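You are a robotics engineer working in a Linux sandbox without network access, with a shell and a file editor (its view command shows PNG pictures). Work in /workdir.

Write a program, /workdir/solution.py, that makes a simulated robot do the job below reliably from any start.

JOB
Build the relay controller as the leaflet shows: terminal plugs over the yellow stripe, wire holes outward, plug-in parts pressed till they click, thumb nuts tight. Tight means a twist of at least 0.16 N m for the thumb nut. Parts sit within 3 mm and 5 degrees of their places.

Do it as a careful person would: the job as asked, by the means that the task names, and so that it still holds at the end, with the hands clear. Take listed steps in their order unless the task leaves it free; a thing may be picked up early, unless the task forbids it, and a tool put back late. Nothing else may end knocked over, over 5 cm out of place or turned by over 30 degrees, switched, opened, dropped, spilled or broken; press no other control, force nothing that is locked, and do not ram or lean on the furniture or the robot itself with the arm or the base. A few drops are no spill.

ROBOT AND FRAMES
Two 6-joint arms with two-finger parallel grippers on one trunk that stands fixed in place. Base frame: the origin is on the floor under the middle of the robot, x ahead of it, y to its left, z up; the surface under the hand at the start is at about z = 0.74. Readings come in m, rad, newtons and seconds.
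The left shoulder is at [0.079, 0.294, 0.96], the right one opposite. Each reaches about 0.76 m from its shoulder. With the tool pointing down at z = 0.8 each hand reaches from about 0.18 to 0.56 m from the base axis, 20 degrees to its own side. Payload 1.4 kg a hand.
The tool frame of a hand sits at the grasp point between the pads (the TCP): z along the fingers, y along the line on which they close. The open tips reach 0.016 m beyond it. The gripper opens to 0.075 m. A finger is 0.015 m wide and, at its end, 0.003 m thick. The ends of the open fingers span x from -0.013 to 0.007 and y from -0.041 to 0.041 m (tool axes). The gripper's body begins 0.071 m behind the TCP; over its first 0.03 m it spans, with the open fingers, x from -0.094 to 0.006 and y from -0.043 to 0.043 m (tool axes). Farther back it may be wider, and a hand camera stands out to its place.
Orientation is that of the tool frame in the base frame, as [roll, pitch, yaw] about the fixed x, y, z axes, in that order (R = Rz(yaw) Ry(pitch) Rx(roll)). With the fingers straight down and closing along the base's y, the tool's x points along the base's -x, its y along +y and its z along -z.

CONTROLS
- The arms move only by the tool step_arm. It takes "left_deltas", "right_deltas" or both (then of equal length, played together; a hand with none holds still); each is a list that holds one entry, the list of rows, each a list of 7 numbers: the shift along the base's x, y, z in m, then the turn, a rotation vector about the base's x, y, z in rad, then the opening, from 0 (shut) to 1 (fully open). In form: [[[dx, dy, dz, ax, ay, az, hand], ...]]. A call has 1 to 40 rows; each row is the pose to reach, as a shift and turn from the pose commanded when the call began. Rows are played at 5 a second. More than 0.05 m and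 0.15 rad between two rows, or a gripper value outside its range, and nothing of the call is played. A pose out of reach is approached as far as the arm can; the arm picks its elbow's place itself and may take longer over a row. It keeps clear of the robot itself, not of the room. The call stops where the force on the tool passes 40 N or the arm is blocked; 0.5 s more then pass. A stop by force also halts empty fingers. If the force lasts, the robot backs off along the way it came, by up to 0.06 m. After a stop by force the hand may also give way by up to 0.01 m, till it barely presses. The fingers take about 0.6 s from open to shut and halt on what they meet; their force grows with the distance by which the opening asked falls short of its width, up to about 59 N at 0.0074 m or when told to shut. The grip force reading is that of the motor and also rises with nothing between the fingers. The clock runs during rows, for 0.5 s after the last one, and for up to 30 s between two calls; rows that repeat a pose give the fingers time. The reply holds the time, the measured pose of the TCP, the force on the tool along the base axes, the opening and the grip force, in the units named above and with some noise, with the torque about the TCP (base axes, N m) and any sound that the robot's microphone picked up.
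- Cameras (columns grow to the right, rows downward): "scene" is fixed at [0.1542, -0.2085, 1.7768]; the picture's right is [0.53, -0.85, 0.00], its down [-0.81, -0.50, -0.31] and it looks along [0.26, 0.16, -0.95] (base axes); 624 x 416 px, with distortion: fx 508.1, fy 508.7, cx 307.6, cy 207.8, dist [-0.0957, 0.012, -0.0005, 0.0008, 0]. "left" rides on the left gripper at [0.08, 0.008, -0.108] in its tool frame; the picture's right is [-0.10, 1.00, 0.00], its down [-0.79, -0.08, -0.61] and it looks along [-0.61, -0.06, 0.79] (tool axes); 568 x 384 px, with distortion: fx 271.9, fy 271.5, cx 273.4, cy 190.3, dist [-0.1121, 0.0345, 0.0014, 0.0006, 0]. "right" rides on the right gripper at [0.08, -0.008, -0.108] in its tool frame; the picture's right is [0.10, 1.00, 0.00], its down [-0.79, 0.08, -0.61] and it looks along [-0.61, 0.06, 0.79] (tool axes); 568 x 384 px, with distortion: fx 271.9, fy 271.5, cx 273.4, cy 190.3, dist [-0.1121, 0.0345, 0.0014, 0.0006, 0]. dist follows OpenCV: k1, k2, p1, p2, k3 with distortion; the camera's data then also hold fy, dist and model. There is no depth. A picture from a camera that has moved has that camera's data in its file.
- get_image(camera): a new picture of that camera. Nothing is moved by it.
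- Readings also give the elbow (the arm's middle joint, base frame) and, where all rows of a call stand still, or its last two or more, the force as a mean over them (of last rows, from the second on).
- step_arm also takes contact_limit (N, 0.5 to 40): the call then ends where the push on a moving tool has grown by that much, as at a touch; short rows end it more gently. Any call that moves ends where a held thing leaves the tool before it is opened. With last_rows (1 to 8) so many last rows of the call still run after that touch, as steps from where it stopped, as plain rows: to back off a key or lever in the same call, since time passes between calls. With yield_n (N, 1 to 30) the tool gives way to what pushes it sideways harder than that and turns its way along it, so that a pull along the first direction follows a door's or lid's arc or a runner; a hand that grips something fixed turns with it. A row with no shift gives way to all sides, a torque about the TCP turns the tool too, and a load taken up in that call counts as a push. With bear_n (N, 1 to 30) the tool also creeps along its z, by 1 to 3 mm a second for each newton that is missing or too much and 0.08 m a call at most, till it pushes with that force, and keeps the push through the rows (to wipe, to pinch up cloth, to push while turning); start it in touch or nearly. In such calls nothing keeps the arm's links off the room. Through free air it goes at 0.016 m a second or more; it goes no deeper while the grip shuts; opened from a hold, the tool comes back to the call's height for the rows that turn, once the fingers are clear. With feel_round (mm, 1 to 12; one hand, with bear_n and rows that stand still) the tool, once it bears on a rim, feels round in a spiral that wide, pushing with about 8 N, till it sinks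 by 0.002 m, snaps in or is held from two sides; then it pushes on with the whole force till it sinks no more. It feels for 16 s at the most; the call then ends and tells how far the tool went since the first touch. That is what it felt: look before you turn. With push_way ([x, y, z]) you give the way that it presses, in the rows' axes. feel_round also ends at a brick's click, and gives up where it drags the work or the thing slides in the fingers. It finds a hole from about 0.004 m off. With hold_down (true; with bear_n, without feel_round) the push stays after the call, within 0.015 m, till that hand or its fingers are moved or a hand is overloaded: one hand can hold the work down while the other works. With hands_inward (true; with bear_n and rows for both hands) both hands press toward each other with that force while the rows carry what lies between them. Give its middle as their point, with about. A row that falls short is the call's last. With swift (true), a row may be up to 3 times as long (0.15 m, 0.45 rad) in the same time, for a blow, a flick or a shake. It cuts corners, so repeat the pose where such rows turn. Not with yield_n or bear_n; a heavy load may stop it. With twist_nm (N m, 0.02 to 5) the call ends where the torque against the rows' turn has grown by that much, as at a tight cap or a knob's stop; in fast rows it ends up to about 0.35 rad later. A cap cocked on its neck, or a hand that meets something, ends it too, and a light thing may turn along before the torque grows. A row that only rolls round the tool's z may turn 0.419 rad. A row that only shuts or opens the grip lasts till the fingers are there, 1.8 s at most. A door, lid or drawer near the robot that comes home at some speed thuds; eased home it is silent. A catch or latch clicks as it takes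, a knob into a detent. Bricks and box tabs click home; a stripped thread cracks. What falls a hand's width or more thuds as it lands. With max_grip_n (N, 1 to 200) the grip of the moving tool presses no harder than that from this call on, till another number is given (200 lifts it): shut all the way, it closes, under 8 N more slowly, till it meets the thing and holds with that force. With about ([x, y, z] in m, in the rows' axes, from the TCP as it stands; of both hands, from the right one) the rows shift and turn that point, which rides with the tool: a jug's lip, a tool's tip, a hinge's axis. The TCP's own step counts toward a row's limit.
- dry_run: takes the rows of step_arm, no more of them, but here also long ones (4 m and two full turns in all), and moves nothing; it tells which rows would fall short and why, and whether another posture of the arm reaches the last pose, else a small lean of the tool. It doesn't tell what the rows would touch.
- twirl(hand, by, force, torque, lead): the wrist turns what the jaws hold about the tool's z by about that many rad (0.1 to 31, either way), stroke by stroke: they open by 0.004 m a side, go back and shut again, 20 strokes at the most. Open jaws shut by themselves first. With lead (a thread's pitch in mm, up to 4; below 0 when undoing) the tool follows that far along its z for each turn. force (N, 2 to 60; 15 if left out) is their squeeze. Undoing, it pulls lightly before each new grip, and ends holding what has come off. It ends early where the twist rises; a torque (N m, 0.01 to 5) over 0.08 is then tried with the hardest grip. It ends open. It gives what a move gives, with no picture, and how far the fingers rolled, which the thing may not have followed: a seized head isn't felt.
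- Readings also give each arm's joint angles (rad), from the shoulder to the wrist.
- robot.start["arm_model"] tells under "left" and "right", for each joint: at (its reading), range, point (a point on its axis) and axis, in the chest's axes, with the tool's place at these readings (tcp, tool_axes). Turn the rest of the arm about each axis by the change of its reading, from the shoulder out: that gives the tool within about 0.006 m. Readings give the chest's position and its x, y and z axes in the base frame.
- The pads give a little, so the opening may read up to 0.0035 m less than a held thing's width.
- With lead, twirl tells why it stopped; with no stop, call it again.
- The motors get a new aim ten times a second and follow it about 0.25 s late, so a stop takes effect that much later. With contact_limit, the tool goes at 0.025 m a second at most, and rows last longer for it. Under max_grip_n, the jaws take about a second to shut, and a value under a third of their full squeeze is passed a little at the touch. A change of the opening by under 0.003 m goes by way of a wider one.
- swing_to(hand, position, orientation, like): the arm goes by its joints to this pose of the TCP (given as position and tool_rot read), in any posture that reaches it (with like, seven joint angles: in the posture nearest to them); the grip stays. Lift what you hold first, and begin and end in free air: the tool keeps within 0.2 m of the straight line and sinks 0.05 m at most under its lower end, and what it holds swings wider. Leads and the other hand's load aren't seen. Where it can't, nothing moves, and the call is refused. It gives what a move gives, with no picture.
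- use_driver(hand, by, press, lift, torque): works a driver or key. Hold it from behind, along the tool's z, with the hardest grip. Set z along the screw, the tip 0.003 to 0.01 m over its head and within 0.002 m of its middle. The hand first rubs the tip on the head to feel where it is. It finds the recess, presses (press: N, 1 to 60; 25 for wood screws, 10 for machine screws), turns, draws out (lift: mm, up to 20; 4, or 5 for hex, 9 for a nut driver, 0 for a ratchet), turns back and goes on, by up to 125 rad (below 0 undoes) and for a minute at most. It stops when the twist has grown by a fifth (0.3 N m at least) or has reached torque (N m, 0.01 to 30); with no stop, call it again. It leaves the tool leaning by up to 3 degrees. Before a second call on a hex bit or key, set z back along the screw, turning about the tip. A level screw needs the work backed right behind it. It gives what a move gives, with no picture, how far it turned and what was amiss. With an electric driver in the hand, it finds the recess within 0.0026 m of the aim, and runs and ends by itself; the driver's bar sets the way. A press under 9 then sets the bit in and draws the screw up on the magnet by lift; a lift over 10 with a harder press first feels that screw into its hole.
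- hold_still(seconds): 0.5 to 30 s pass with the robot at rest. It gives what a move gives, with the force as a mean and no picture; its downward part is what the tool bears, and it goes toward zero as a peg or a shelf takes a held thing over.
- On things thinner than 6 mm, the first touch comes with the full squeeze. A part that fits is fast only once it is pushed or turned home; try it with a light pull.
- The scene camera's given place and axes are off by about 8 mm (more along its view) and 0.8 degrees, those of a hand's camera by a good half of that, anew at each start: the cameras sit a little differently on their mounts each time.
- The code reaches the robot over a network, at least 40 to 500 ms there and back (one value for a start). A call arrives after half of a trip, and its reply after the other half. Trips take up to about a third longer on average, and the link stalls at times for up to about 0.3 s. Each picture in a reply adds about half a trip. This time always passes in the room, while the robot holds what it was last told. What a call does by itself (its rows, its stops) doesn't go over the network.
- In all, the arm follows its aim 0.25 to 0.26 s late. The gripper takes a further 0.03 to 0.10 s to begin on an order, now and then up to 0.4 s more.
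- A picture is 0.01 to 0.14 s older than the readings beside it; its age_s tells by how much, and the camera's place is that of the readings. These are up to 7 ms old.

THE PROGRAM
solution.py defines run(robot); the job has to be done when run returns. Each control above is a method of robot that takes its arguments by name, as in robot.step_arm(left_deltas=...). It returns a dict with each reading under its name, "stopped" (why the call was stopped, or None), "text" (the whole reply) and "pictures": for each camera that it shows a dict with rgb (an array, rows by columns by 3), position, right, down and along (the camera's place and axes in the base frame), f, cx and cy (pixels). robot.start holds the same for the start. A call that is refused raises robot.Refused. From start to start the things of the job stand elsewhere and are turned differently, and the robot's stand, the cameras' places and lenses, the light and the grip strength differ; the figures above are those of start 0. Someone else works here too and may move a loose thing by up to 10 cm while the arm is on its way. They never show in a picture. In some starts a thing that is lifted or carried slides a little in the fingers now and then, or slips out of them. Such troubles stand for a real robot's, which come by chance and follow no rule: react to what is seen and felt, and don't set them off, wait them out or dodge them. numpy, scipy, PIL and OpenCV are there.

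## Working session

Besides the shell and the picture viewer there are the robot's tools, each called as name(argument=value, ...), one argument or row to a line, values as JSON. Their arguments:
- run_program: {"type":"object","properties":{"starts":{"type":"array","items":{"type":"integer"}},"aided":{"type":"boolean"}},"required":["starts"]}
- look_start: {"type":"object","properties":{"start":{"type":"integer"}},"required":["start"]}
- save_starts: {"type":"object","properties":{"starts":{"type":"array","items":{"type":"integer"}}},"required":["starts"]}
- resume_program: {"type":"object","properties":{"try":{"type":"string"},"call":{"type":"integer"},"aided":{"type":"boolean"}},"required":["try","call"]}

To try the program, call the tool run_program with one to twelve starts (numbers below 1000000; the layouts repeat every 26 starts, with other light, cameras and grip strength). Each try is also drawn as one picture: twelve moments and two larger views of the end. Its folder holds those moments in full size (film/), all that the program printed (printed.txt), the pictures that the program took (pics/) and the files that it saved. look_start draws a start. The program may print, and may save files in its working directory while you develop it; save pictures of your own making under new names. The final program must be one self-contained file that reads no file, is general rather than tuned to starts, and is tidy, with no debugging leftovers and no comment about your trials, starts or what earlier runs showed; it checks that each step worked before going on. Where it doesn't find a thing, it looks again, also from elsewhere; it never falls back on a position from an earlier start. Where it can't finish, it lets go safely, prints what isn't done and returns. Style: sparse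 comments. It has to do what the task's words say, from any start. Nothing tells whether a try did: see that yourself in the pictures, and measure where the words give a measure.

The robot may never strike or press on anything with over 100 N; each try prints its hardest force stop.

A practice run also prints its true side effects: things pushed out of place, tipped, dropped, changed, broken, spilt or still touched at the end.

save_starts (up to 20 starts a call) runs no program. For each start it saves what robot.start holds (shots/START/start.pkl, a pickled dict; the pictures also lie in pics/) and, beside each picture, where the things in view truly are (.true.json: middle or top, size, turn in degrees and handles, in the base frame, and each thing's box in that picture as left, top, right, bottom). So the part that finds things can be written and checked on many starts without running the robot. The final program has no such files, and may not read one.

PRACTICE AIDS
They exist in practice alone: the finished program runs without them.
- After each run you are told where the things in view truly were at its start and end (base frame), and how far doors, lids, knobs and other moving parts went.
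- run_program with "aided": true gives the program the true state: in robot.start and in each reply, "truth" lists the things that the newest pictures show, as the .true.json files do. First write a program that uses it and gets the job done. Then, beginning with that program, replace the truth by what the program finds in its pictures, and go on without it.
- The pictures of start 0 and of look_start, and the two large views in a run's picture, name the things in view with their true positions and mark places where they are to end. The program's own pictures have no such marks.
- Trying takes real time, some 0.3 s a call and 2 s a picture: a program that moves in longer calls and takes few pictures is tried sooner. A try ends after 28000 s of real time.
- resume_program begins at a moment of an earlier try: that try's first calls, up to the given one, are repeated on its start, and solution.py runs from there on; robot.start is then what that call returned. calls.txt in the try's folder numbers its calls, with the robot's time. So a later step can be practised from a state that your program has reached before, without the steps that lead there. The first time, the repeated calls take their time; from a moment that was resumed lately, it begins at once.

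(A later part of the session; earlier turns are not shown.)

run_program(
  starts=[1044,1047,1048,1050,1051,1053,1054,1055,1057,1059,1060,1065],
)

```text
start 1044: the program ran to its end; ended at 1642 s after 1077 calls; force stops 0; side effects: none; picture: runs/026_start1044/film.png
truly, at the start (base frame, m): short spacer middle [0.54, -0.242, 0.754], turned -160.0 degrees; long spacer middle [0.535, -0.119, 0.767], turned 148.0 degrees; short spacer middle [0.561, -0.339, 0.754], turned 26.0 degrees; long spacer middle [0.496, -0.378, 0.767], turned 30.0 degrees; short spacer middle [0.673, -0.316, 0.746], turned 163.0 degrees; long spacer middle [0.621, -0.099, 0.746], turned 90.0 degrees; short spacer middle [0.568, -0.092, 0.754], turned -154.0 degrees; long spacer middle [0.573, -0.232, 0.767], turned 28.0 degrees; main board middle [0.363, 0.227, 0.769], turned 127.0 degrees; clear cover middle [0.351, -0.237, 0.767], turned -113.0 degrees; plug-in relay middle [0.532, 0.159, 0.763], turned -42.0 degrees; plug-in relay middle [0.587, 0.173, 0.763], turned 59.0 degrees; plug-in relay middle [0.53, 0.381, 0.763], turned 66.0 degrees; green terminal plug middle [0.543, 0.318, 0.758], turned -165.0 degrees; orange terminal plug middle [0.39, 0.367, 0.758], turned -73.0 degrees; processor module middle [0.523, -0.067, 0.757], turned 118.0 degrees
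truly, at the end (base frame, m): short spacer middle [0.449, -0.085, 0.759], turned -163.0 degrees; long spacer middle [0.449, -0.084, 0.785], turned 157.0 degrees; short spacer middle [0.344, -0.084, 0.759], turned -112.0 degrees; long spacer middle [0.344, -0.084, 0.785], turned -110.0 degrees; long spacer middle [0.449, 0.075, 0.785], turned -144.0 degrees; long spacer middle [0.345, 0.076, 0.785], turned -134.0 degrees; main board middle [0.397, -0.004, 0.778], turned -90.0 degrees; clear cover middle [0.396, -0.004, 0.815], turned -90.0 degrees; plug-in relay middle [0.435, -0.004, 0.785], turned -91.0 degrees; plug-in relay middle [0.434, -0.044, 0.785], turned 90.0 degrees; plug-in relay middle [0.435, 0.036, 0.785], turned 89.0 degrees; green terminal plug middle [0.348, 0.024, 0.78], turned -91.0 degrees; orange terminal plug middle [0.347, -0.034, 0.78], turned -91.0 degrees; processor module middle [0.393, 0.053, 0.779], turned -91.0 degrees; thumb nut middle [0.344, 0.075, 0.815], turned -85.0 degrees; thumb nut middle [0.344, -0.085, 0.815], turned 116.0 degrees
The controller is built.

start 1047: the program ran to its end; ended at 1665 s after 1109 calls; force stops 0; side effects: none; picture: runs/026_start1047/film.png
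truly, at the start (base frame, m): short spacer middle [0.573, -0.217, 0.746], turned -82.0 degrees; long spacer middle [0.236, -0.282, 0.759], turned -28.0 degrees; short spacer middle [0.232, -0.171, 0.746], turned -85.0 degrees; long spacer middle [0.54, -0.105, 0.767], turned 114.0 degrees; short spacer middle [0.544, -0.191, 0.754], turned -82.0 degrees; long spacer middle [0.447, -0.528, 0.767], turned -103.0 degrees; short spacer middle [0.47, -0.273, 0.754], turned -177.0 degrees; long spacer middle [0.461, -0.237, 0.767], turned 28.0 degrees; main board middle [0.295, 0.105, 0.769], turned -107.0 degrees; clear cover middle [0.288, -0.458, 0.767], turned -84.0 degrees; plug-in relay middle [0.404, 0.264, 0.75], turned 24.0 degrees; plug-in relay middle [0.491, -0.049, 0.763], turned 161.0 degrees; plug-in relay middle [0.443, 0.213, 0.763], turned 177.0 degrees; green terminal plug middle [0.435, 0.126, 0.758], turned 108.0 degrees; orange terminal plug middle [0.489, 0.191, 0.758], turned 138.0 degrees; processor module middle [0.469, 0.033, 0.757], turned -116.0 degrees
truly, at the end (base frame, m): short spacer middle [0.294, -0.235, 0.759], turned 157.0 degrees; long spacer middle [0.399, -0.075, 0.785], turned -124.0 degrees; long spacer middle [0.294, -0.234, 0.785], turned 68.0 degrees; long spacer middle [0.399, -0.235, 0.785], turned -159.0 degrees; main board middle [0.347, -0.154, 0.778], turned -90.0 degrees; clear cover middle [0.347, -0.154, 0.815], turned 90.0 degrees; plug-in relay middle [0.385, -0.154, 0.785], turned 90.0 degrees; plug-in relay middle [0.385, -0.194, 0.785], turned -89.0 degrees; plug-in relay middle [0.385, -0.114, 0.785], turned 91.0 degrees; orange terminal plug middle [0.298, -0.184, 0.78], turned -90.0 degrees; thumb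 nut middle [0.399, -0.075, 0.815], turned -108.0 degrees; thumb nut middle [0.399, -0.235, 0.815], turned 146.0 degrees; thumb nut middle [0.294, -0.235, 0.815], turned 41.0 degrees; label feeder middle [0.32, 0.622, 0.777], turned 180.0 degrees; chassis plate middle [0.346, -0.155, 0.782], turned -90.0 degrees; controller kit board middle [0.402, -0.155, 0.748], turned -90.0 degrees
The controller is built.

start 1048: the program ran to its end; ended at 1705 s after 1078 calls; force stops 0; side effects: none; picture: runs/026_start1048/film.png
truly, at the start (base frame, m): short spacer middle [0.547, -0.244, 0.754], turned -7.0 degrees; long spacer middle [0.283, -0.195, 0.746], turned 89.0 degrees; short spacer middle [0.523, -0.272, 0.754], turned -83.0 degrees; long spacer middle [0.626, 0.046, 0.759], turned -172.0 degrees; short spacer middle [0.713, -0.241, 0.746], turned 37.0 degrees; long spacer middle [0.701, -0.347, 0.759], turned -125.0 degrees; short spacer middle [0.287, -0.309, 0.746], turned -89.0 degrees; long spacer middle [0.498, -0.241, 0.767], turned -87.0 degrees; main board middle [0.382, 0.24, 0.769], turned -90.0 degrees; clear cover middle [0.382, -0.25, 0.767], turned -90.0 degrees; plug-in relay middle [0.628, 0.143, 0.754], turned 93.0 degrees; plug-in relay middle [0.552, 0.198, 0.763], turned 158.0 degrees; plug-in relay middle [0.626, -0.035, 0.755], turned -118.0 degrees; green terminal plug middle [0.452, 0.361, 0.758], turned 138.0 degrees; orange terminal plug middle [0.514, 0.402, 0.747], turned 133.0 degrees; processor module middle [0.615, 0.248, 0.754], turned 71.0 degrees
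truly, at the end (base frame, m): short spacer middle [0.448, -0.085, 0.759], turned 178.0 degrees; long spacer middle [0.45, 0.075, 0.785], turned 65.0 degrees; long spacer middle [0.345, 0.076, 0.785], turned 122.0 degrees; long spacer middle [0.448, -0.085, 0.785], turned -86.0 degrees; long spacer middle [0.344, -0.084, 0.785], turned 119.0 degrees; main board middle [0.396, -0.005, 0.778], turned -90.0 degrees; clear cover middle [0.396, -0.004, 0.815], turned -90.0 degrees; plug-in relay middle [0.434, -0.045, 0.785], turned 89.0 degrees; plug-in relay middle [0.435, 0.035, 0.785], turned -91.0 degrees; plug-in relay middle [0.434, -0.005, 0.785], turned -91.0 degrees; green terminal plug middle [0.347, 0.024, 0.78], turned -91.0 degrees; orange terminal plug middle [0.347, -0.034, 0.78], turned -90.0 degrees; processor module middle [0.393, 0.052, 0.779], turned -90.0 degrees; thumb nut middle [0.449, 0.075, 0.815], turned -58.0 degrees; thumb nut middle [0.344, 0.075, 0.815], turned -87.0 degrees; thumb nut middle [0.344, -0.085, 0.815], turned -45.0 degrees
The controller is built.

start 1050: the program ran to its end; ended at 1474 s after 1001 calls; force stops 0; side effects: none; picture: runs/026_start1050/film.png
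truly, at the start (base frame, m): short spacer middle [0.341, -0.276, 0.754], turned 147.0 degrees; long spacer middle [0.319, -0.201, 0.767], turned -170.0 degrees; short spacer middle [0.718, -0.313, 0.746], turned 44.0 degrees; long spacer middle [0.577, 0.071, 0.767], turned 82.0 degrees; short spacer middle [0.495, -0.459, 0.746], turned -100.0 degrees; long spacer middle [0.554, -0.361, 0.767], turned 62.0 degrees; short spacer middle [0.616, -0.428, 0.746], turned -155.0 degrees; long spacer middle [0.453, -0.21, 0.767], turned -83.0 degrees; main board middle [0.382, 0.19, 0.769], turned -90.0 degrees; clear cover middle [0.373, -0.378, 0.765], turned -8.0 degrees; plug-in relay middle [0.53, 0.237, 0.763], turned 90.0 degrees; plug-in relay middle [0.633, 0.249, 0.755], turned -102.0 degrees; plug-in relay middle [0.628, 0.011, 0.75], turned -32.0 degrees; green terminal plug middle [0.634, 0.198, 0.75], turned -81.0 degrees; orange terminal plug middle [0.515, 0.157, 0.758], turned 40.0 degrees; processor module middle [0.598, -0.137, 0.757], turned 19.0 degrees
truly, at the end (base frame, m): short spacer middle [0.345, -0.134, 0.759], turned 165.0 degrees; long spacer middle [0.344, -0.135, 0.785], turned -169.0 degrees; short spacer middle [0.449, 0.025, 0.759], turned -113.0 degrees; long spacer middle [0.45, 0.025, 0.785], turned 78.0 degrees; short spacer middle [0.45, -0.135, 0.759], turned -69.0 degrees; long spacer middle [0.345, 0.025, 0.785], turned -80.0 degrees; long spacer middle [0.449, -0.135, 0.785], turned -62.0 degrees; main board middle [0.397, -0.054, 0.778], turned -90.0 degrees; clear cover middle [0.397, -0.055, 0.815], turned 90.0 degrees; plug-in relay middle [0.436, -0.015, 0.785], turned 90.0 degrees; plug-in relay middle [0.435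, -0.055, 0.785], turned -91.0 degrees; plug-in relay middle [0.435, -0.095, 0.785], turned 90.0 degrees; green terminal plug middle [0.349, -0.026, 0.78], turned -90.0 degrees; orange terminal plug middle [0.348, -0.084, 0.78], turned -90.0 degrees; processor module middle [0.394, 0.003, 0.779], turned -91.0 degrees; thumb nut middle [0.345, 0.026, 0.815], turned -9.0 degrees
The controller is built.

start 1051: the program ran to its end; ended at 3234 s after 3235 calls; force stops 0; side effects: none; picture: runs/026_start1051/film.png
truly, at the start (base frame, m): short spacer middle [0.442, 0.101, 0.754], turned 0.0 degrees; long spacer middle [0.452, -0.144, 0.767], turned 113.0 degrees; short spacer middle [0.565, 0.111, 0.746], turned -130.0 degrees; long spacer middle [0.496, -0.231, 0.767], turned -90.0 degrees; short spacer middle [0.565, -0.084, 0.746], turned -58.0 degrees; long spacer middle [0.521, -0.077, 0.767], turned -114.0 degrees; short spacer middle [0.344, -0.097, 0.754], turned -137.0 degrees; long spacer middle [0.479, -0.106, 0.767], turned 123.0 degrees; main board middle [0.301, 0.369, 0.767], turned 109.0 degrees; clear cover middle [0.318, -0.261, 0.766], turned 83.0 degrees; plug-in relay middle [0.624, 0.289, 0.755], turned -178.0 degrees; plug-in relay middle [0.423, 0.4, 0.763], turned 1.0 degrees; plug-in relay middle [0.462, 0.264, 0.763], turned 44.0 degrees; green terminal plug middle [0.456, 0.316, 0.758], turned -10.0 degrees; orange terminal plug middle [0.328, 0.222, 0.758], turned -8.0 degrees; processor module middle [0.479, 0.171, 0.757], turned -34.0 degrees
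truly, at the end (base frame, m): short spacer middle [0.4, 0.126, 0.759], turned 83.0 degrees; long spacer middle [0.452, -0.144, 0.767], turned 113.0 degrees; short spacer middle [0.294, -0.035, 0.759], turned 150.0 degrees; long spacer middle [0.496, -0.231, 0.767], turned -90.0 degrees; short spacer middle [0.565, -0.084, 0.746], turned -58.0 degrees; long spacer middle [0.521, -0.077, 0.767], turned -114.0 degrees; short spacer middle [0.337, -0.101, 0.754], turned -137.0 degrees; long spacer middle [0.479, -0.106, 0.767], turned 123.0 degrees; main board middle [0.301, 0.369, 0.767], turned 109.0 degrees; clear cover middle [0.318, -0.261, 0.766], turned 83.0 degrees; plug-in relay middle [0.624, 0.289, 0.755], turned -178.0 degrees; plug-in relay middle [0.423, 0.4, 0.763], turned 1.0 degrees; plug-in relay middle [0.462, 0.264, 0.763], turned 44.0 degrees; green terminal plug middle [0.456, 0.316, 0.758], turned -10.0 degrees; orange terminal plug middle [0.328, 0.222, 0.758], turned -8.0 degrees; processor module middle [0.479, 0.171, 0.757], turned -34.0 degrees
Not done: 2 x short spacer, 1 x board, 3 x relay, 1 x orange plug, 1 x green plug, 1 x processor module, 4 x long spacer, 1 x cover, 4 x thumb nut (last trouble: the short spacer isn't in the fingers)

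start 1053: the program ran to its end; ended at 1380 s after 911 calls; force stops 0; side effects: none; picture: runs/026_start1053/film.png
truly, at the start (base frame, m): short spacer middle [0.575, 0.002, 0.746], turned 176.0 degrees; long spacer middle [0.442, -0.087, 0.767], turned -71.0 degrees; short spacer middle [0.401, -0.412, 0.754], turned -6.0 degrees; long spacer middle [0.541, -0.102, 0.767], turned 0.0 degrees; short spacer middle [0.48, -0.406, 0.754], turned 169.0 degrees; long spacer middle [0.564, -0.041, 0.759], turned -140.0 degrees; short spacer middle [0.589, -0.298, 0.746], turned 96.0 degrees; long spacer middle [0.501, -0.254, 0.767], turned -140.0 degrees; main board middle [0.308, 0.148, 0.769], turned 0.0 degrees; clear cover middle [0.316, -0.32, 0.767], turned 174.0 degrees; plug-in relay middle [0.491, 0.186, 0.763], turned -21.0 degrees; plug-in relay middle [0.571, 0.249, 0.755], turned 85.0 degrees; plug-in relay middle [0.512, 0.25, 0.763], turned 22.0 degrees; green terminal plug middle [0.469, 0.324, 0.758], turned 1.0 degrees; orange terminal plug middle [0.569, 0.098, 0.75], turned -25.0 degrees; processor module middle [0.56, -0.197, 0.755], turned -118.0 degrees
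truly, at the end (base frame, m): long spacer middle [0.4, -0.135, 0.785], turned -61.0 degrees; short spacer middle [0.399, -0.134, 0.759], turned 42.0 degrees; long spacer middle [0.294, 0.025, 0.785], turned 42.0 degrees; short spacer middle [0.294, -0.135, 0.759], turned -37.0 degrees; long spacer middle [0.399, 0.026, 0.785], turned -105.0 degrees; long spacer middle [0.295, -0.135, 0.785], turned -14.0 degrees; main board middle [0.346, -0.055, 0.778], turned -90.0 degrees; clear cover middle [0.346, -0.056, 0.815], turned 90.0 degrees; plug-in relay middle [0.384, -0.015, 0.785], turned -90.0 degrees; plug-in relay middle [0.384, -0.095, 0.785], turned 90.0 degrees; plug-in relay middle [0.384, -0.055, 0.785], turned 90.0 degrees; green terminal plug middle [0.297, -0.027, 0.78], turned -90.0 degrees; orange terminal plug middle [0.297, -0.085, 0.78], turned -90.0 degrees; processor module middle [0.342, 0.002, 0.779], turned -90.0 degrees; thumb nut middle [0.294, -0.135, 0.815], turned -42.0 degrees; thumb nut middle [0.399, -0.135, 0.815], turned -124.0 degrees
The controller is built.

start 1054: the program ran to its end; ended at 1893 s after 1106 calls; force stops 0; side effects: none; picture: runs/026_start1054/film.png
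truly, at the start (base frame, m): short spacer middle [0.573, -0.113, 0.746], turned -50.0 degrees; long spacer middle [0.572, -0.205, 0.746], turned 75.0 degrees; short spacer middle [0.611, -0.332, 0.746], turned -127.0 degrees; long spacer middle [0.539, -0.138, 0.767], turned 115.0 degrees; short spacer middle [0.269, -0.082, 0.754], turned -24.0 degrees; long spacer middle [0.466, -0.188, 0.767], turned -157.0 degrees; short spacer middle [0.471, -0.308, 0.754], turned 108.0 degrees; long spacer middle [0.475, -0.097, 0.767], turned -172.0 degrees; main board middle [0.31, 0.363, 0.768], turned 123.0 degrees; clear cover middle [0.308, -0.233, 0.767], turned 114.0 degrees; plug-in relay middle [0.607, 0.366, 0.755], turned 126.0 degrees; plug-in relay middle [0.33, 0.223, 0.763], turned -90.0 degrees; green terminal plug middle [0.522, 0.16, 0.758], turned -90.0 degrees; orange terminal plug middle [0.579, 0.245, 0.752], turned 11.0 degrees; processor module middle [0.526, -0.064, 0.757], turned -3.0 degrees; thumb nut middle [0.542, 0.105, 0.755], turned -122.0 degrees
truly, at the end (base frame, m): long spacer middle [0.295, 0.125, 0.785], turned 20.0 degrees; long spacer middle [0.4, 0.125, 0.785], turned -16.0 degrees; long spacer middle [0.295, -0.035, 0.785], turned 61.0 degrees; long spacer middle [0.4, -0.036, 0.785], turned -157.0 degrees; main board middle [0.347, 0.044, 0.778], turned -90.0 degrees; clear cover middle [0.347, 0.044, 0.815], turned -90.0 degrees; plug-in relay middle [0.385, 0.004, 0.785], turned 90.0 degrees; plug-in relay middle [0.385, 0.044, 0.785], turned 90.0 degrees; plug-in relay middle [0.385, 0.084, 0.785], turned -90.0 degrees; green terminal plug middle [0.298, 0.072, 0.78], turned -90.0 degrees; orange terminal plug middle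 [0.298, 0.014, 0.78], turned -91.0 degrees; processor module middle [0.343, 0.101, 0.779], turned -90.0 degrees; thumb nut middle [0.295, 0.125, 0.815], turned -175.0 degrees; thumb nut middle [0.4, 0.125, 0.815], turned -42.0 degrees; thumb nut middle [0.294, -0.035, 0.815], turned -114.0 degrees; thumb nut middle [0.399, -0.035, 0.815], turned 61.0 degrees
The controller is built.

start 1055: the program ran to its end; ended at 1940 s after 1202 calls; force stops 0; side effects: none; picture: runs/026_start1055/film.png
truly, at the start (base frame, m): short spacer middle [0.517, 0.012, 0.754], turned -81.0 degrees; long spacer middle [0.241, -0.291, 0.759], turned 25.0 degrees; short spacer middle [0.459, -0.047, 0.754], turned 163.0 degrees; long spacer middle [0.466, -0.487, 0.767], turned 175.0 degrees; short spacer middle [0.59, -0.384, 0.746], turned -49.0 degrees; long spacer middle [0.505, -0.09, 0.767], turned -157.0 degrees; short spacer middle [0.346, -0.287, 0.754], turned 45.0 degrees; long spacer middle [0.418, -0.317, 0.767], turned 23.0 degrees; main board middle [0.332, 0.09, 0.769], turned -90.0 degrees; clear cover middle [0.337, -0.467, 0.766], turned -160.0 degrees; plug-in relay middle [0.492, 0.072, 0.763], turned 69.0 degrees; plug-in relay middle [0.48, -0.223, 0.763], turned 163.0 degrees; plug-in relay middle [0.578, 0.173, 0.75], turned 38.0 degrees; green terminal plug middle [0.239, 0.044, 0.75], turned 80.0 degrees; orange terminal plug middle [0.7, 0.122, 0.75], turned 23.0 degrees; processor module middle [0.567, 0.06, 0.754], turned 36.0 degrees
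truly, at the end (base frame, m): long spacer middle [0.294, -0.075, 0.785], turned 78.0 degrees; short spacer middle [0.293, -0.236, 0.759], turned 66.0 degrees; long spacer middle [0.294, -0.235, 0.785], turned -128.0 degrees; short spacer middle [0.399, -0.236, 0.759], turned -160.0 degrees; long spacer middle [0.398, -0.236, 0.785], turned 36.0 degrees; main board middle [0.346, -0.155, 0.778], turned -90.0 degrees; clear cover middle [0.347, -0.156, 0.815], turned -90.0 degrees; plug-in relay middle [0.384, -0.195, 0.785], turned -90.0 degrees; plug-in relay middle [0.384, -0.155, 0.785], turned -90.0 degrees; orange terminal plug middle [0.297, -0.185, 0.78], turned -91.0 degrees; thumb nut middle [0.294, -0.075, 0.815], turned 41.0 degrees; thumb nut middle [0.399, -0.236, 0.815], turned -102.0 degrees; thumb nut middle [0.294, -0.235, 0.815], turned -163.0 degrees; chassis plate middle [0.347, -0.156, 0.782], turned -90.0 degrees; controller kit board middle [0.402, -0.155, 0.748], turned -90.0 degrees; carton leaflet middle [0.65, 0.564, 0.873], turned 180.0 degrees
The controller is built.

start 1057: the program ran to its end; ended at 1489 s after 973 calls; force stops 0; side effects: none; picture: runs/026_start1057/film.png
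truly, at the start (base frame, m): short spacer middle [0.536, -0.183, 0.754], turned 45.0 degrees; long spacer middle [0.543, -0.116, 0.767], turned -47.0 degrees; short spacer middle [0.542, -0.502, 0.746], turned 180.0 degrees; long spacer middle [0.449, -0.342, 0.767], turned 138.0 degrees; short spacer middle [0.564, -0.322, 0.746], turned 66.0 degrees; long spacer middle [0.465, -0.39, 0.767], turned 26.0 degrees; short spacer middle [0.457, -0.494, 0.754], turned 2.0 degrees; long spacer middle [0.333, -0.288, 0.767], turned 118.0 degrees; main board middle [0.308, 0.109, 0.769], turned 97.0 degrees; clear cover middle [0.32, -0.445, 0.763], turned -132.0 degrees; plug-in relay middle [0.423, 0.32, 0.754], turned -174.0 degrees; plug-in relay middle [0.436, 0.22, 0.763], turned -98.0 degrees; plug-in relay middle [0.427, 0.071, 0.763], turned 101.0 degrees; green terminal plug middle [0.531, 0.245, 0.758], turned 113.0 degrees; orange terminal plug middle [0.651, 0.155, 0.75], turned -12.0 degrees; processor module middle [0.234, -0.123, 0.753], turned -93.0 degrees
truly, at the end (base frame, m): short spacer middle [0.294, -0.184, 0.759], turned 161.0 degrees; long spacer middle [0.4, -0.024, 0.785], turned -40.0 degrees; long spacer middle [0.296, -0.025, 0.785], turned 180.0 degrees; short spacer middle [0.4, -0.024, 0.759], turned 111.0 degrees; long spacer middle [0.295, -0.185, 0.785], turned 157.0 degrees; short spacer middle [0.4, -0.185, 0.759], turned 51.0 degrees; long spacer middle [0.4, -0.185, 0.785], turned 107.0 degrees; main board middle [0.348, -0.104, 0.778], turned -90.0 degrees; clear cover middle [0.348, -0.104, 0.815], turned -90.0 degrees; plug-in relay middle [0.386, -0.104, 0.785], turned 90.0 degrees; plug-in relay middle [0.386, -0.064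, 0.785], turned -90.0 degrees; plug-in relay middle [0.386, -0.144, 0.785], turned 90.0 degrees; green terminal plug middle [0.299, -0.076, 0.78], turned -90.0 degrees; orange terminal plug middle [0.299, -0.134, 0.78], turned -90.0 degrees; processor module middle [0.344, -0.047, 0.779], turned -90.0 degrees; thumb nut middle [0.4, -0.025, 0.815], turned -20.0 degrees
The controller is built.

start 1059: the program ran to its end; ended at 1703 s after 1119 calls; force stops 0; side effects: none; picture: runs/026_start1059/film.png
truly, at the start (base frame, m): short spacer middle [0.582, -0.144, 0.754], turned -69.0 degrees; long spacer middle [0.504, -0.287, 0.767], turned -57.0 degrees; short spacer middle [0.502, 0.001, 0.754], turned -101.0 degrees; long spacer middle [0.745, -0.296, 0.759], turned -106.0 degrees; short spacer middle [0.289, -0.319, 0.746], turned -178.0 degrees; long spacer middle [0.617, -0.354, 0.759], turned -90.0 degrees; short spacer middle [0.582, -0.195, 0.754], turned -42.0 degrees; long spacer middle [0.679, -0.398, 0.759], turned 140.0 degrees; main board middle [0.382, 0.19, 0.769], turned -90.0 degrees; clear cover middle [0.382, -0.3, 0.767], turned -90.0 degrees; plug-in relay middle [0.38, 0.074, 0.763], turned -84.0 degrees; plug-in relay middle [0.581, 0.082, 0.763], turned -8.0 degrees; plug-in relay middle [0.501, -0.146, 0.763], turned -66.0 degrees; green terminal plug middle [0.459, 0.332, 0.758], turned 110.0 degrees; orange terminal plug middle [0.624, 0.038, 0.75], turned -51.0 degrees; processor module middle [0.484, 0.133, 0.757], turned 89.0 degrees
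truly, at the end (base frame, m): long spacer middle [0.344, -0.135, 0.785], turned 159.0 degrees; short spacer middle [0.45, -0.136, 0.759], turned 121.0 degrees; long spacer middle [0.45, 0.024, 0.785], turned -113.0 degrees; short spacer middle [0.344, -0.136, 0.759], turned 136.0 degrees; long spacer middle [0.449, -0.136, 0.785], turned 82.0 degrees; long spacer middle [0.345, 0.025, 0.785], turned -145.0 degrees; main board middle [0.397, -0.056, 0.778], turned -90.0 degrees; clear cover middle [0.397, -0.055, 0.815], turned -90.0 degrees; plug-in relay middle [0.435, -0.056, 0.785], turned -90.0 degrees; plug-in relay middle [0.436, -0.016, 0.785], turned -90.0 degrees; plug-in relay middle [0.435, -0.096, 0.785], turned 89.0 degrees; green terminal plug middle [0.349, -0.028, 0.78], turned -90.0 degrees; orange terminal plug middle [0.348, -0.086, 0.78], turned -90.0 degrees; processor module middle [0.394, 0.001, 0.779], turned -90.0 degrees; thumb nut middle [0.345, -0.136, 0.815], turned -177.0 degrees; thumb nut middle [0.345, 0.024, 0.815], turned 161.0 degrees
The controller is built.

start 1060: the program ran to its end; ended at 1735 s after 1098 calls; force stops 0; side effects: none; picture: runs/026_start1060/film.png
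truly, at the start (base frame, m): short spacer middle [0.466, -0.187, 0.754], turned -60.0 degrees; long spacer middle [0.548, 0.075, 0.767], turned 166.0 degrees; short spacer middle [0.536, -0.431, 0.754], turned -134.0 degrees; long spacer middle [0.594, -0.04, 0.767], turned 97.0 degrees; short spacer middle [0.484, -0.266, 0.754], turned -75.0 degrees; long spacer middle [0.686, -0.376, 0.759], turned -170.0 degrees; short spacer middle [0.61, -0.369, 0.746], turned -89.0 degrees; long spacer middle [0.57, -0.241, 0.767], turned 48.0 degrees; main board middle [0.382, 0.19, 0.769], turned -90.0 degrees; clear cover middle [0.382, -0.3, 0.767], turned -90.0 degrees; plug-in relay middle [0.619, 0.173, 0.759], turned -77.0 degrees; plug-in relay middle [0.28, 0.089, 0.755], turned -114.0 degrees; plug-in relay middle [0.561, 0.006, 0.763], turned 154.0 degrees; green terminal plug middle [0.547, 0.31, 0.758], turned -50.0 degrees; orange terminal plug middle [0.649, 0.285, 0.75], turned -80.0 degrees; processor module middle [0.49, 0.261, 0.757], turned 28.0 degrees
truly, at the end (base frame, m): long spacer middle [0.346, 0.025, 0.785], turned 115.0 degrees; long spacer middle [0.45, -0.135, 0.785], turned 111.0 degrees; short spacer middle [0.45, -0.135, 0.759], turned -37.0 degrees; long spacer middle [0.45, 0.025, 0.785], turned -146.0 degrees; long spacer middle [0.345, -0.134, 0.785], turned 103.0 degrees; main board middle [0.398, -0.055, 0.778], turned -90.0 degrees; clear cover middle [0.397, -0.055, 0.815], turned -90.0 degrees; plug-in relay middle [0.436, -0.014, 0.785], turned -90.0 degrees; plug-in relay middle [0.436, -0.094, 0.785], turned -90.0 degrees; plug-in relay middle [0.436, -0.054, 0.785], turned -90.0 degrees; green terminal plug middle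 [0.349, -0.027, 0.78], turned -90.0 degrees; orange terminal plug middle [0.349, -0.085, 0.78], turned -90.0 degrees; processor module middle [0.394, 0.002, 0.779], turned -90.0 degrees; thumb nut middle [0.345, 0.026, 0.815], turned 33.0 degrees; thumb nut middle [0.45, -0.135, 0.815], turned -38.0 degrees; thumb nut middle [0.345, -0.134, 0.815], turned 17.0 degrees
The controller is built.

start 1065: the program ran to its end; ended at 1901 s after 1217 calls; force stops 0; side effects: none; picture: runs/026_start1065/film.png
truly, at the start (base frame, m): short spacer middle [0.585, 0.093, 0.754], turned 31.0 degrees; long spacer middle [0.445, -0.135, 0.767], turned -13.0 degrees; short spacer middle [0.584, -0.35, 0.754], turned 46.0 degrees; long spacer middle [0.671, -0.35, 0.759], turned 11.0 degrees; short spacer middle [0.575, -0.305, 0.754], turned -74.0 degrees; long spacer middle [0.624, -0.216, 0.759], turned -159.0 degrees; short spacer middle [0.532, -0.404, 0.746], turned 176.0 degrees; long spacer middle [0.525, -0.193, 0.767], turned -97.0 degrees; main board middle [0.382, 0.24, 0.769], turned -90.0 degrees; clear cover middle [0.371, -0.274, 0.767], turned -47.0 degrees; plug-in relay middle [0.692, 0.254, 0.755], turned 51.0 degrees; plug-in relay middle [0.638, 0.275, 0.755], turned -137.0 degrees; plug-in relay middle [0.556, 0.332, 0.763], turned 21.0 degrees; green terminal plug middle [0.512, 0.156, 0.758], turned 57.0 degrees; orange terminal plug middle [0.633, 0.022, 0.75], turned 77.0 degrees; processor module middle [0.596, -0.113, 0.757], turned -46.0 degrees
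truly, at the end (base frame, m): long spacer middle [0.45, 0.074, 0.785], turned 81.0 degrees; short spacer middle [0.449, -0.085, 0.759], turned -40.0 degrees; long spacer middle [0.346, 0.075, 0.785], turned -102.0 degrees; main board middle [0.397, -0.006, 0.778], turned -90.0 degrees; clear cover middle [0.397, -0.005, 0.815], turned 89.0 degrees; plug-in relay middle [0.435, -0.046, 0.785], turned 90.0 degrees; plug-in relay middle [0.435, -0.006, 0.785], turned 90.0 degrees; plug-in relay middle [0.435, 0.034, 0.785], turned -90.0 degrees; green terminal plug middle [0.348, 0.023, 0.78], turned -90.0 degrees; orange terminal plug middle [0.348, -0.035, 0.78], turned -91.0 degrees; processor module middle [0.393, 0.051, 0.779], turned -90.0 degrees; thumb nut middle [0.449, -0.085, 0.815], turned -64.0 degrees; thumb nut middle [0.345, 0.075, 0.815], turned 147.0 degrees; thumb nut middle [0.344, -0.085, 0.815], turned -64.0 degrees; thumb nut middle [0.45, 0.075, 0.815], turned 6.0 degrees; label feeder middle [0.37, 0.772, 0.777], turned 180.0 degrees
The controller is built.
```

```bash
cd /workdir && python3 t58.py 026_start1051 330 right,left 99999 2>&1 | grep -v -i gimbal | cut -c1-170 | head -95
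```

```text
0 right w75 share 0.06 <-46.4 -400.4 239.3 | -179.4 -1.0 179.8> innov [ 0.  0. -0.  0. -0. -0.] sd [22.9 23.4 12.9] 
40 right w75 share 0.06 <89.4 -372.6 197.0 | 179.5 0.0 -142.1> innov [ 0.  0. -0.  0. -0. -0.] sd [22.9 26.4 17.4] 
43 right w75 share 0.09 <140.4 -295.9 118.7 | 179.4 -0.3 -101.0> innov [ 0. -0. -0. -0. -0.  0.] sd [23.7 27.9 19.6] 
46 right w75 share 0.00 <121.9 -464.0 118.7 | 179.6 0.1 -93.1> innov [ 0.  0. -0.  0.  0. -0.] sd [24.5 27.4 19.7] 
50 right w75 share 0.00 <122.7 -462.3 197.5 | 179.7 0.0 -92.9> innov [-0.  0. -0.  0. -0.  0.] sd [23.4 27.3 19.8] 
53 right w75 share 0.00 <95.0 -297.9 198.2 | 179.7 -19.5 -70.6> innov [ 0.  0. -0.  0.  0.  0.] sd [22.7 26.6 17.6] 
57 right w75 share 0.03 <-36.3 -198.9 199.3 | -179.7 0.0 -168.9> innov [ 0.  0. -0.  0. -0. -0.] sd [23.5 23.9 13.7] 
60 right w75 share 0.00 <176.3 -198.3 198.1 | 180.0 24.4 179.9> innov [ 0.  0. -0. -0. -0.  0.] sd [23.2 29.  22.7] 
63 right w75 share 0.05 <-24.1 -121.6 198.2 | -179.7 0.0 141.9> innov [ 0.  0. -0.  0. -0.  0.] sd [24.2 24.3 15.6] 
67 right w75 share 0.00 <178.6 -198.9 120.5 | -180.0 -19.8 -60.3> innov [-0. -0. -0.  0. -0.  0.] sd [23.3 29.2 22. ] 
71 right w75 share 0.00 <176.8 -198.4 197.0 | 179.6 -19.8 -59.7> innov [ 0.  0. -0. -0. -0. -0.] sd [22.4 28.9 22. ] 
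96 right w75 share 0.00 <176.6 -197.9 199.4 | 179.9 24.7 150.3> innov [ 0. -0. -0.  0. -0. -0.] sd [23.1 29.  22.5] 
100 right w75 share 0.00 <180.5 -198.8 200.8 | 179.9 -20.0 -59.9> innov [ 0. -0. -0. -0.  0. -0.] sd [22.4 29.  22.1] 
104 right w75 share 0.00 <170.6 -478.9 120.4 | 179.8 -0.3 -93.1> innov [ 0.  0. -0. -0. -0.  0.] sd [24.1 28.8 22.3] 
107 right w75 share 0.08 <91.2 -374.0 199.4 | 180.0 0.1 -112.0> innov [ 0. -0. -0. -0. -0. -0.] sd [23.  26.4 17.6] 
110 right w75 share 0.04 <81.4 -225.5 201.8 | 179.8 0.1 -119.7> innov [ 0.  0. -0.  0. -0.  0.] sd [22.9 26.4 17.5] 
114 right w75 share 0.04 <79.1 -225.4 199.3 | -179.8 -0.4 179.9> innov [ 0.  0. -0. -0. -0. -0.] sd [22.9 26.2 17.4] 
117 right w75 share 0.00 <80.6 -224.4 198.7 | -179.8 -0.0 120.1> innov [ 0.  0. -0. -0. -0. -0.] sd [23.3 26.2 17.6] 
120 right w75 share 0.00 <94.0 -298.0 120.4 | -179.9 -19.7 79.1> innov [ 0.  0. -0.  0. -0. -0.] sd [23.9 26.5 17.2] 
124 right w75 share 0.00 <75.6 -446.6 119.2 | 179.9 0.2 -93.1> innov [ 0.  0. -0.  0.  0.  0.] sd [24.7 26.2 17.5] 
259 right w75 share 0.07 <142.7 -295.1 197.4 | -179.8 24.5 -160.4> innov [ 0.  0. -0. -0.  0.  0.] sd [23.2 27.9 20.5] 
262 right w75 share 0.07 <90.2 -373.1 198.7 | 179.7 0.2 -141.9> innov [-0.  0. -0.  0. -0.  0.] sd [22.9 26.4 17.5] 
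265 right w75 share 0.00 <141.7 -379.9 120.0 | 179.8 -0.0 -82.0> innov [ 0.  0. -0.  0.  0. -0.] sd [24.  27.8 19.8] 
268 right w75 share 0.00 <123.3 -464.3 119.9 | 180.0 -0.1 -93.2> innov [ 0.  0. -0. -0. -0. -0.] sd [24.5 27.4 19.8] 
271 right w75 share 0.03 <-36.2 -197.0 198.2 | 179.4 -0.2 -168.6> innov [ 0.  0. -0. -0.  0. -0.] sd [23.5 23.9 13.8] 
274 right w75 share 0.00 <93.3 -297.8 199.1 | -179.7 -0.1 139.1> innov [-0.  0. -0. -0.  0.  0.] sd [22.8 26.5 17.5] 
277 right w75 share 0.02 <53.7 -153.6 198.7 | -179.8 -0.5 131.3> innov [ 0.  0. -0. -0. -0. -0.] sd [23.8 25.7 17.5] 
281 right w75 share 0.00 <93.6 -297.9 197.4 | -179.4 0.1 108.7> innov [ 0.  0. -0. -0. -0.  0.] sd [23.  26.5 17.6] 
284 right w75 share 0.02 <81.3 -223.1 198.3 | -179.6 0.0 90.2> innov [ 0. -0. -0. -0.  0. -0.] sd [23.4 26.2 17.7] 
287 right w75 share 0.03 <31.9 -237.1 198.4 | -179.8 -0.0 150.1> innov [ 0.  0. -0.  0. -0. -0.] sd [23.3 25.  15.5] 
290 right w75 share 0.07 <92.0 -299.0 198.9 | 180.0 0.0 -131.1> innov [ 0.  0. -0. -0.  0. -0.] sd [22.8 26.5 17.5] 
293 right w75 share 0.01 <123.3 -462.6 200.7 | 179.9 -0.3 -93.2> innov [-0. -0. -0.  0. -0. -0.] sd [23.3 27.4 19.8] 
296 right w75 share 0.00 <122.3 -462.4 120.7 | -179.8 -0.1 -92.6> innov [-0.  0. -0.  0.  0. -0.] sd [24.5 27.4 19.7] 
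0 left w75 share 0.58 <-40.6 272.7 213.5 | 177.5 2.3 178.7> innov [ 10.7 -18.2   1.6   2.8  -3.2  -0.7] sd [23.1 23.2 12.4] L
9 left w75 share 0.61 <42.3 315.9 197.6 | -179.8 -0.1 142.3> innov [-1.7  0.  -1.  -0.1  0.1  0.3] sd [1.8 2.5 3.2] L
12 left w75 share 0.67 <94.1 247.1 199.0 | 179.9 0.2 131.1> innov [ 1.   0.9  2.   0.  -0.4  0.1] sd [1.7 1.5 1.7] L
16 left w75 share 0.15 <140.3 326.8 121.0 | 179.9 -19.7 82.5> innov [ 0.  0.  0. -0.  0. -0.] sd [2.3 1.9 1.2] 
19 left w75 share 0.23 <122.1 409.2 118.4 | -179.7 -19.9 93.0> innov [-0.  0.  0. -0.  0. -0.] sd [2.6 1.9 1.5] 
23 left w75 share 0.54 <82.1 177.7 198.1 | 179.5 0.3 -149.8> innov [ 1.4  1.1 -0.5  0.2 -0.2 -0. ] sd [1.4 2.3 0.9] L
26 left w75 share 0.59 <11.9 126.7 199.3 | 179.9 0.4 -160.9> innov [-0.2  0.4  0.1  0.2 -0.1  0.1] sd [1.1 1.2 1.1] L
29 left w75 share 0.67 <-99.0 59.3 199.2 | 179.9 0.8 176.6> innov [-0.3  0.2  0.2 -0.  -0.1  0. ] sd [1.3 1.5 1.2] L
33 left w75 share 0.61 <17.1 40.4 200.5 | -179.9 1.0 -142.0> innov [-0.8 -1.3  0.6 -0.1 -0.2 -0.3] sd [0.9 1.  0.8] L
78 left w75 share 0.70 <128.2 161.4 200.5 | 179.7 -19.8 -89.8> innov [-0.1 -0.4 -0.2 -0.  -0.1 -0. ] sd [1.  1.6 0.9] L
82 left w75 share 0.50 <177.1 148.7 200.4 | -179.9 -19.9 60.5> innov [ 0.4  0.5 -0.   0.1 -0.1  0.2] sd [1.1 1.5 1.1] L
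85 left w75 share 0.50 <177.6 147.6 199.6 | -179.7 -20.2 60.0> innov [ 0.1 -0.2  0.1  0.1 -0.1  0. ] sd [0.9 1.3 0.9] 
89 left w75 share 0.70 <129.1 159.7 197.0 | 179.8 -19.8 -90.3> innov [-0.8 -1.9 -0.4 -0.   0.1 -0.3] sd [0.8 1.2 0.7] 
130 left w75 share 0.62 <-58.4 303.4 119.5 | 179.9 -19.9 172.1> innov [ 0.1  0.   0.1  0.  -0.  -0. ] sd [1.9 0.8 0.9] L
134 left w75 share 0.60 <-14.1 200.8 198.9 | 180.0 -0.2 179.9> innov [ 0.5  0.5 -0.   0.  -0.   0. ] sd [0.6 0.8 0.5] L
137 left w75 share 0.67 <142.0 241.1 201.1 | -179.9 24.9 -169.2> innov [ 0.1 -2.7 -0.2 -0.2 -0.  -0.3] sd [1.1 1.1 0.9] L
140 left w75 share 0.61 <54.0 105.1 200.2 | 179.9 0.0 -161.1> innov [ 0.2  0.4  0.4  0.  -0.1  0. ] sd [0.7 0.9 0.6] L
143 left w75 share 0.68 <-68.4 21.7 197.9 | 180.0 0.0 176.5> innov [ 0.1  0.5  0.2  0.1 -0.   0.1] sd [0.8 0.8 0.6] L
147 left w75 share 0.72 <54.0 102.3 199.1 | 179.7 -0.2 138.9> innov [-1.2 -1.3  0.3  0.1  0.  -0.1] sd [0.7 0.9 0.6] L
150 left w75 share 0.67 <92.9 248.3 199.2 | 179.8 -0.2 131.0> innov [-0.4 -0.9 -0.   0.   0.  -0.1] sd [0.6 1.  0.6] 
153 left w75 share 0.55 <28.7 380.5 199.4 | 180.0 -0.3 122.9> innov [ 0.1 -1.3 -0.5 -0.1  0.1 -0.1] sd [0.8 0.9 0.7] L
156 left w75 share 0.25 <123.1 410.0 119.2 | -179.6 -19.8 93.0> innov [-0.  0.  0. -0.  0.  0.] sd [1.  1.1 0.8] 
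160 left w75 share 0.70 <145.1 63.1 84.6 | 180.0 25.2 109.2> innov [ 0.3  1.   0.5  0.  -0.1  0.1] sd [1.2 1.3 0.9] L
163 left w75 share 0.53 <146.0 61.1 83.5 | -179.7 25.0 -101.0> innov [ 0.4  0.7 -0.4  0.1 -0.   0.1] sd [0.8 1.3 0.9] L
167 left w34 share 0.67 <92.1 54.8 43.1 | 179.7 4.7 165.9> innov [-0.8 -1.3 -0.2  0.1 -0.  -0.2] sd [0.8 1.  0.7] L
169 left w34 share 0.64 <92.1 55.7 19.1 | -179.9 5.2 166.0> innov [-0.9 -1.8  0.7 -0.  -0.1 -0.2] sd [0.8 1.  0.7] 
174 left w12 share 0.66 <91.7 55.6 18.5 | -180.0 5.1 166.1> innov [-0.5 -0.9  0.4  0.  -0.1 -0.1] sd [0.8 1.  0.7] 
178 left w10 share 0.57 <50.7 78.7 101.1 | 179.7 5.2 -120.3> innov [-0.9 -2.1  0.2  0.  -0.1 -0.3] sd [0.8 0.9 0.6] L
180 left w12 share 0.57 <51.3 80.4 91.5 | 179.8 5.2 -120.1> innov [-0.7 -0.5  0.1  0.1 -0.  -0.2] sd [0.8 0.9 0.6] 
185 left w12 share 0.60 <51.6 79.0 23.0 | -179.8 4.9 -119.9> innov [-0.5 -1.5  0.5  0.  -0.  -0.2] sd [1.  1.  0.7] L
194 left w75 share 0.53 <144.8 61.2 84.7 | -179.7 25.0 -100.7> innov [ 0.2  0.9  0.   0.1 -0.   0.1] sd [0.7 1.1 0.8] 
197 left w75 share 0.80 <188.2 35.9 79.1 | -179.8 24.4 138.9> innov [-0.6 -2.1 -0.2 -0.  -0.  -0.2] sd [0.8 1.2 0.9] L
201 left w26 share 0.73 <218.9 63.2 40.7 | -179.9 16.6 170.6> innov [-1.  -2.1  0.3 -0.   0.  -0.3] sd [0.8 1.3 0.9] L
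203 left w28 share 0.70 <215.6 66.7 12.1 | 180.0 15.0 170.8> innov [-0.8 -1.5  0.2  0.   0.  -0.2] sd [0.8 1.2 0.9] 
207 left w12 share 0.71 <214.4 67.2 12.3 | 179.9 14.6 170.7> innov [-0.7 -0.3 -0.2  0.   0.1 -0.1] sd [0.8 1.2 0.9] 
210 left w12 share 0.73 <-53.0 -74.8 102.8 | -179.8 14.4 90.2> innov [ 0.5  0.2 -0.3  0.1 -0.1  0.2] sd [1.  0.9 0.7] L
213 left w10 share 0.74 <-56.0 -71.9 92.6 | -179.7 14.6 89.9> innov [-0.  -0.  -0.2  0.1 -0.1  0.1] sd [0.9 0.9 0.7] 
218 left w10 share 0.69 <-53.1 -75.3 24.3 | 179.7 15.1 89.7> innov [ 0.2 -0.1  0.2  0.  -0.2  0.1] sd [1.  0.9 0.7] L
227 left w75 share 0.69 <93.0 247.7 200.2 | -179.9 -0.2 160.8> innov [ 0.  -1.1  0.1 -0.1 -0.  -0.2] sd [0.5 0.9 0.6] L
230 left w75 share 0.45 <92.5 247.7 198.1 | 179.8 -0.3 -139.6> innov [-0.5 -1.1 -0.3 -0.   0.1 -0.2] sd [0.5 1.  0.6] L
233 left w75 share 0.60 <55.6 102.1 197.3 | 179.9 -0.3 -161.1> innov [-0.2  0.   0.   0.   0.1  0. ] sd [0.6 0.9 0.6] 
236 left w75 share 0.63 <-33.1 148.1 200.0 | 180.0 -0.3 -161.3> innov [-0.8 -1.   0.4 -0.1  0.1 -0.2] sd [0.6 0.7 0.5] L
239 left w75 share 0.65 <-99.9 57.9 199.2 | -179.6 0.2 177.0> innov [ 0.6  0.1  0.1 -0.  -0.   0.1] sd [0.7 0.7 0.5] 
242 left w75 share 0.65 <-93.6 -58.6 199.2 | 180.0 -0.2 -163.9> innov [ 0.5  0.2  0.1 -0.1  0.   0.1] sd [0.9 0.7 0.6] L
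246 left w75 share 0.56 <92.3 249.1 120.0 | 179.9 -19.9 -78.8> innov [-0.4 -0.6 -0.2 -0.1  0.  -0.1] sd [0.6 1.  0.6] L
249 left w75 share 0.45 <28.1 379.7 198.6 | -179.8 -19.8 92.8> innov [ 0.4  0.2 -0.3  0.1 -0.  -0. ] sd [0.7 0.9 0.6] L
252 left w75 share 0.25 <121.5 410.7 120.5 | -179.6 -19.9 93.1> innov [-0.  0.  0.  0.  0.  0.] sd [0.7 1.1 0.7] 
303 left w75 share 0.62 <-57.2 305.8 199.4 | 179.7 0.0 172.0> innov [-0.2  0.6  0.1  0.   0.   0.2] sd [0.6 0.7 0.5] L
306 left w75 share 0.64 <91.9 323.1 198.8 | -179.9 0.0 142.3> innov [ 0.2  1.1  0.2  0.  -0.1  0.2] sd [0.6 0.9 0.6] L
309 left w75 share 0.66 <81.2 172.7 196.6 | -179.7 0.1 119.6> innov [-0.1  0.3  0.1  0.   0.   0.1] sd [0.6 0.9 0.6] L
312 left w75 share 0.68 <81.1 173.4 199.7 | 180.0 -0.3 179.8> innov [-0.3 -1.6  0.3 -0.1 -0.  -0.2] sd [0.5 0.9 0.6] L
315 left w75 share 0.68 <144.1 60.9 198.9 | 179.6 24.4 169.1> innov [ 0.3  0.4  0.1  0.  -0.   0. ] sd [0.7 1.1 0.8] L
318 left w75 share 0.67 <-32.6 -12.8 199.2 | -180.0 0.1 177.1> innov [ 0.5 -0.1 -0.   0.1 -0.1  0. ] sd [0.8 0.7 0.6] L
321 left w75 share 0.65 <-63.5 101.4 200.7 | 179.7 -0.1 -172.1> innov [-0.7 -0.7  0.1  0.   0.1 -0.1] sd [0.6 0.7 0.5] L
325 left w75 share 0.26 <139.2 332.1 121.1 | 179.9 0.4 -98.0> innov [ 0. -0.  0.  0.  0.  0.] sd [0.6 1.1 0.7] 
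328 left w75 share 0.25 <121.7 410.2 118.0 | -179.9 -19.6 93.1> innov [-0.  0.  0.  0.  0.  0.] sd [0.7 1.  0.7] 
```

save_starts(
  starts=[1051],
)

```text
shots/1051: start.pkl, pics/000_scene.true.json, pics/000_right.true.json, pics/000_left.true.json
```

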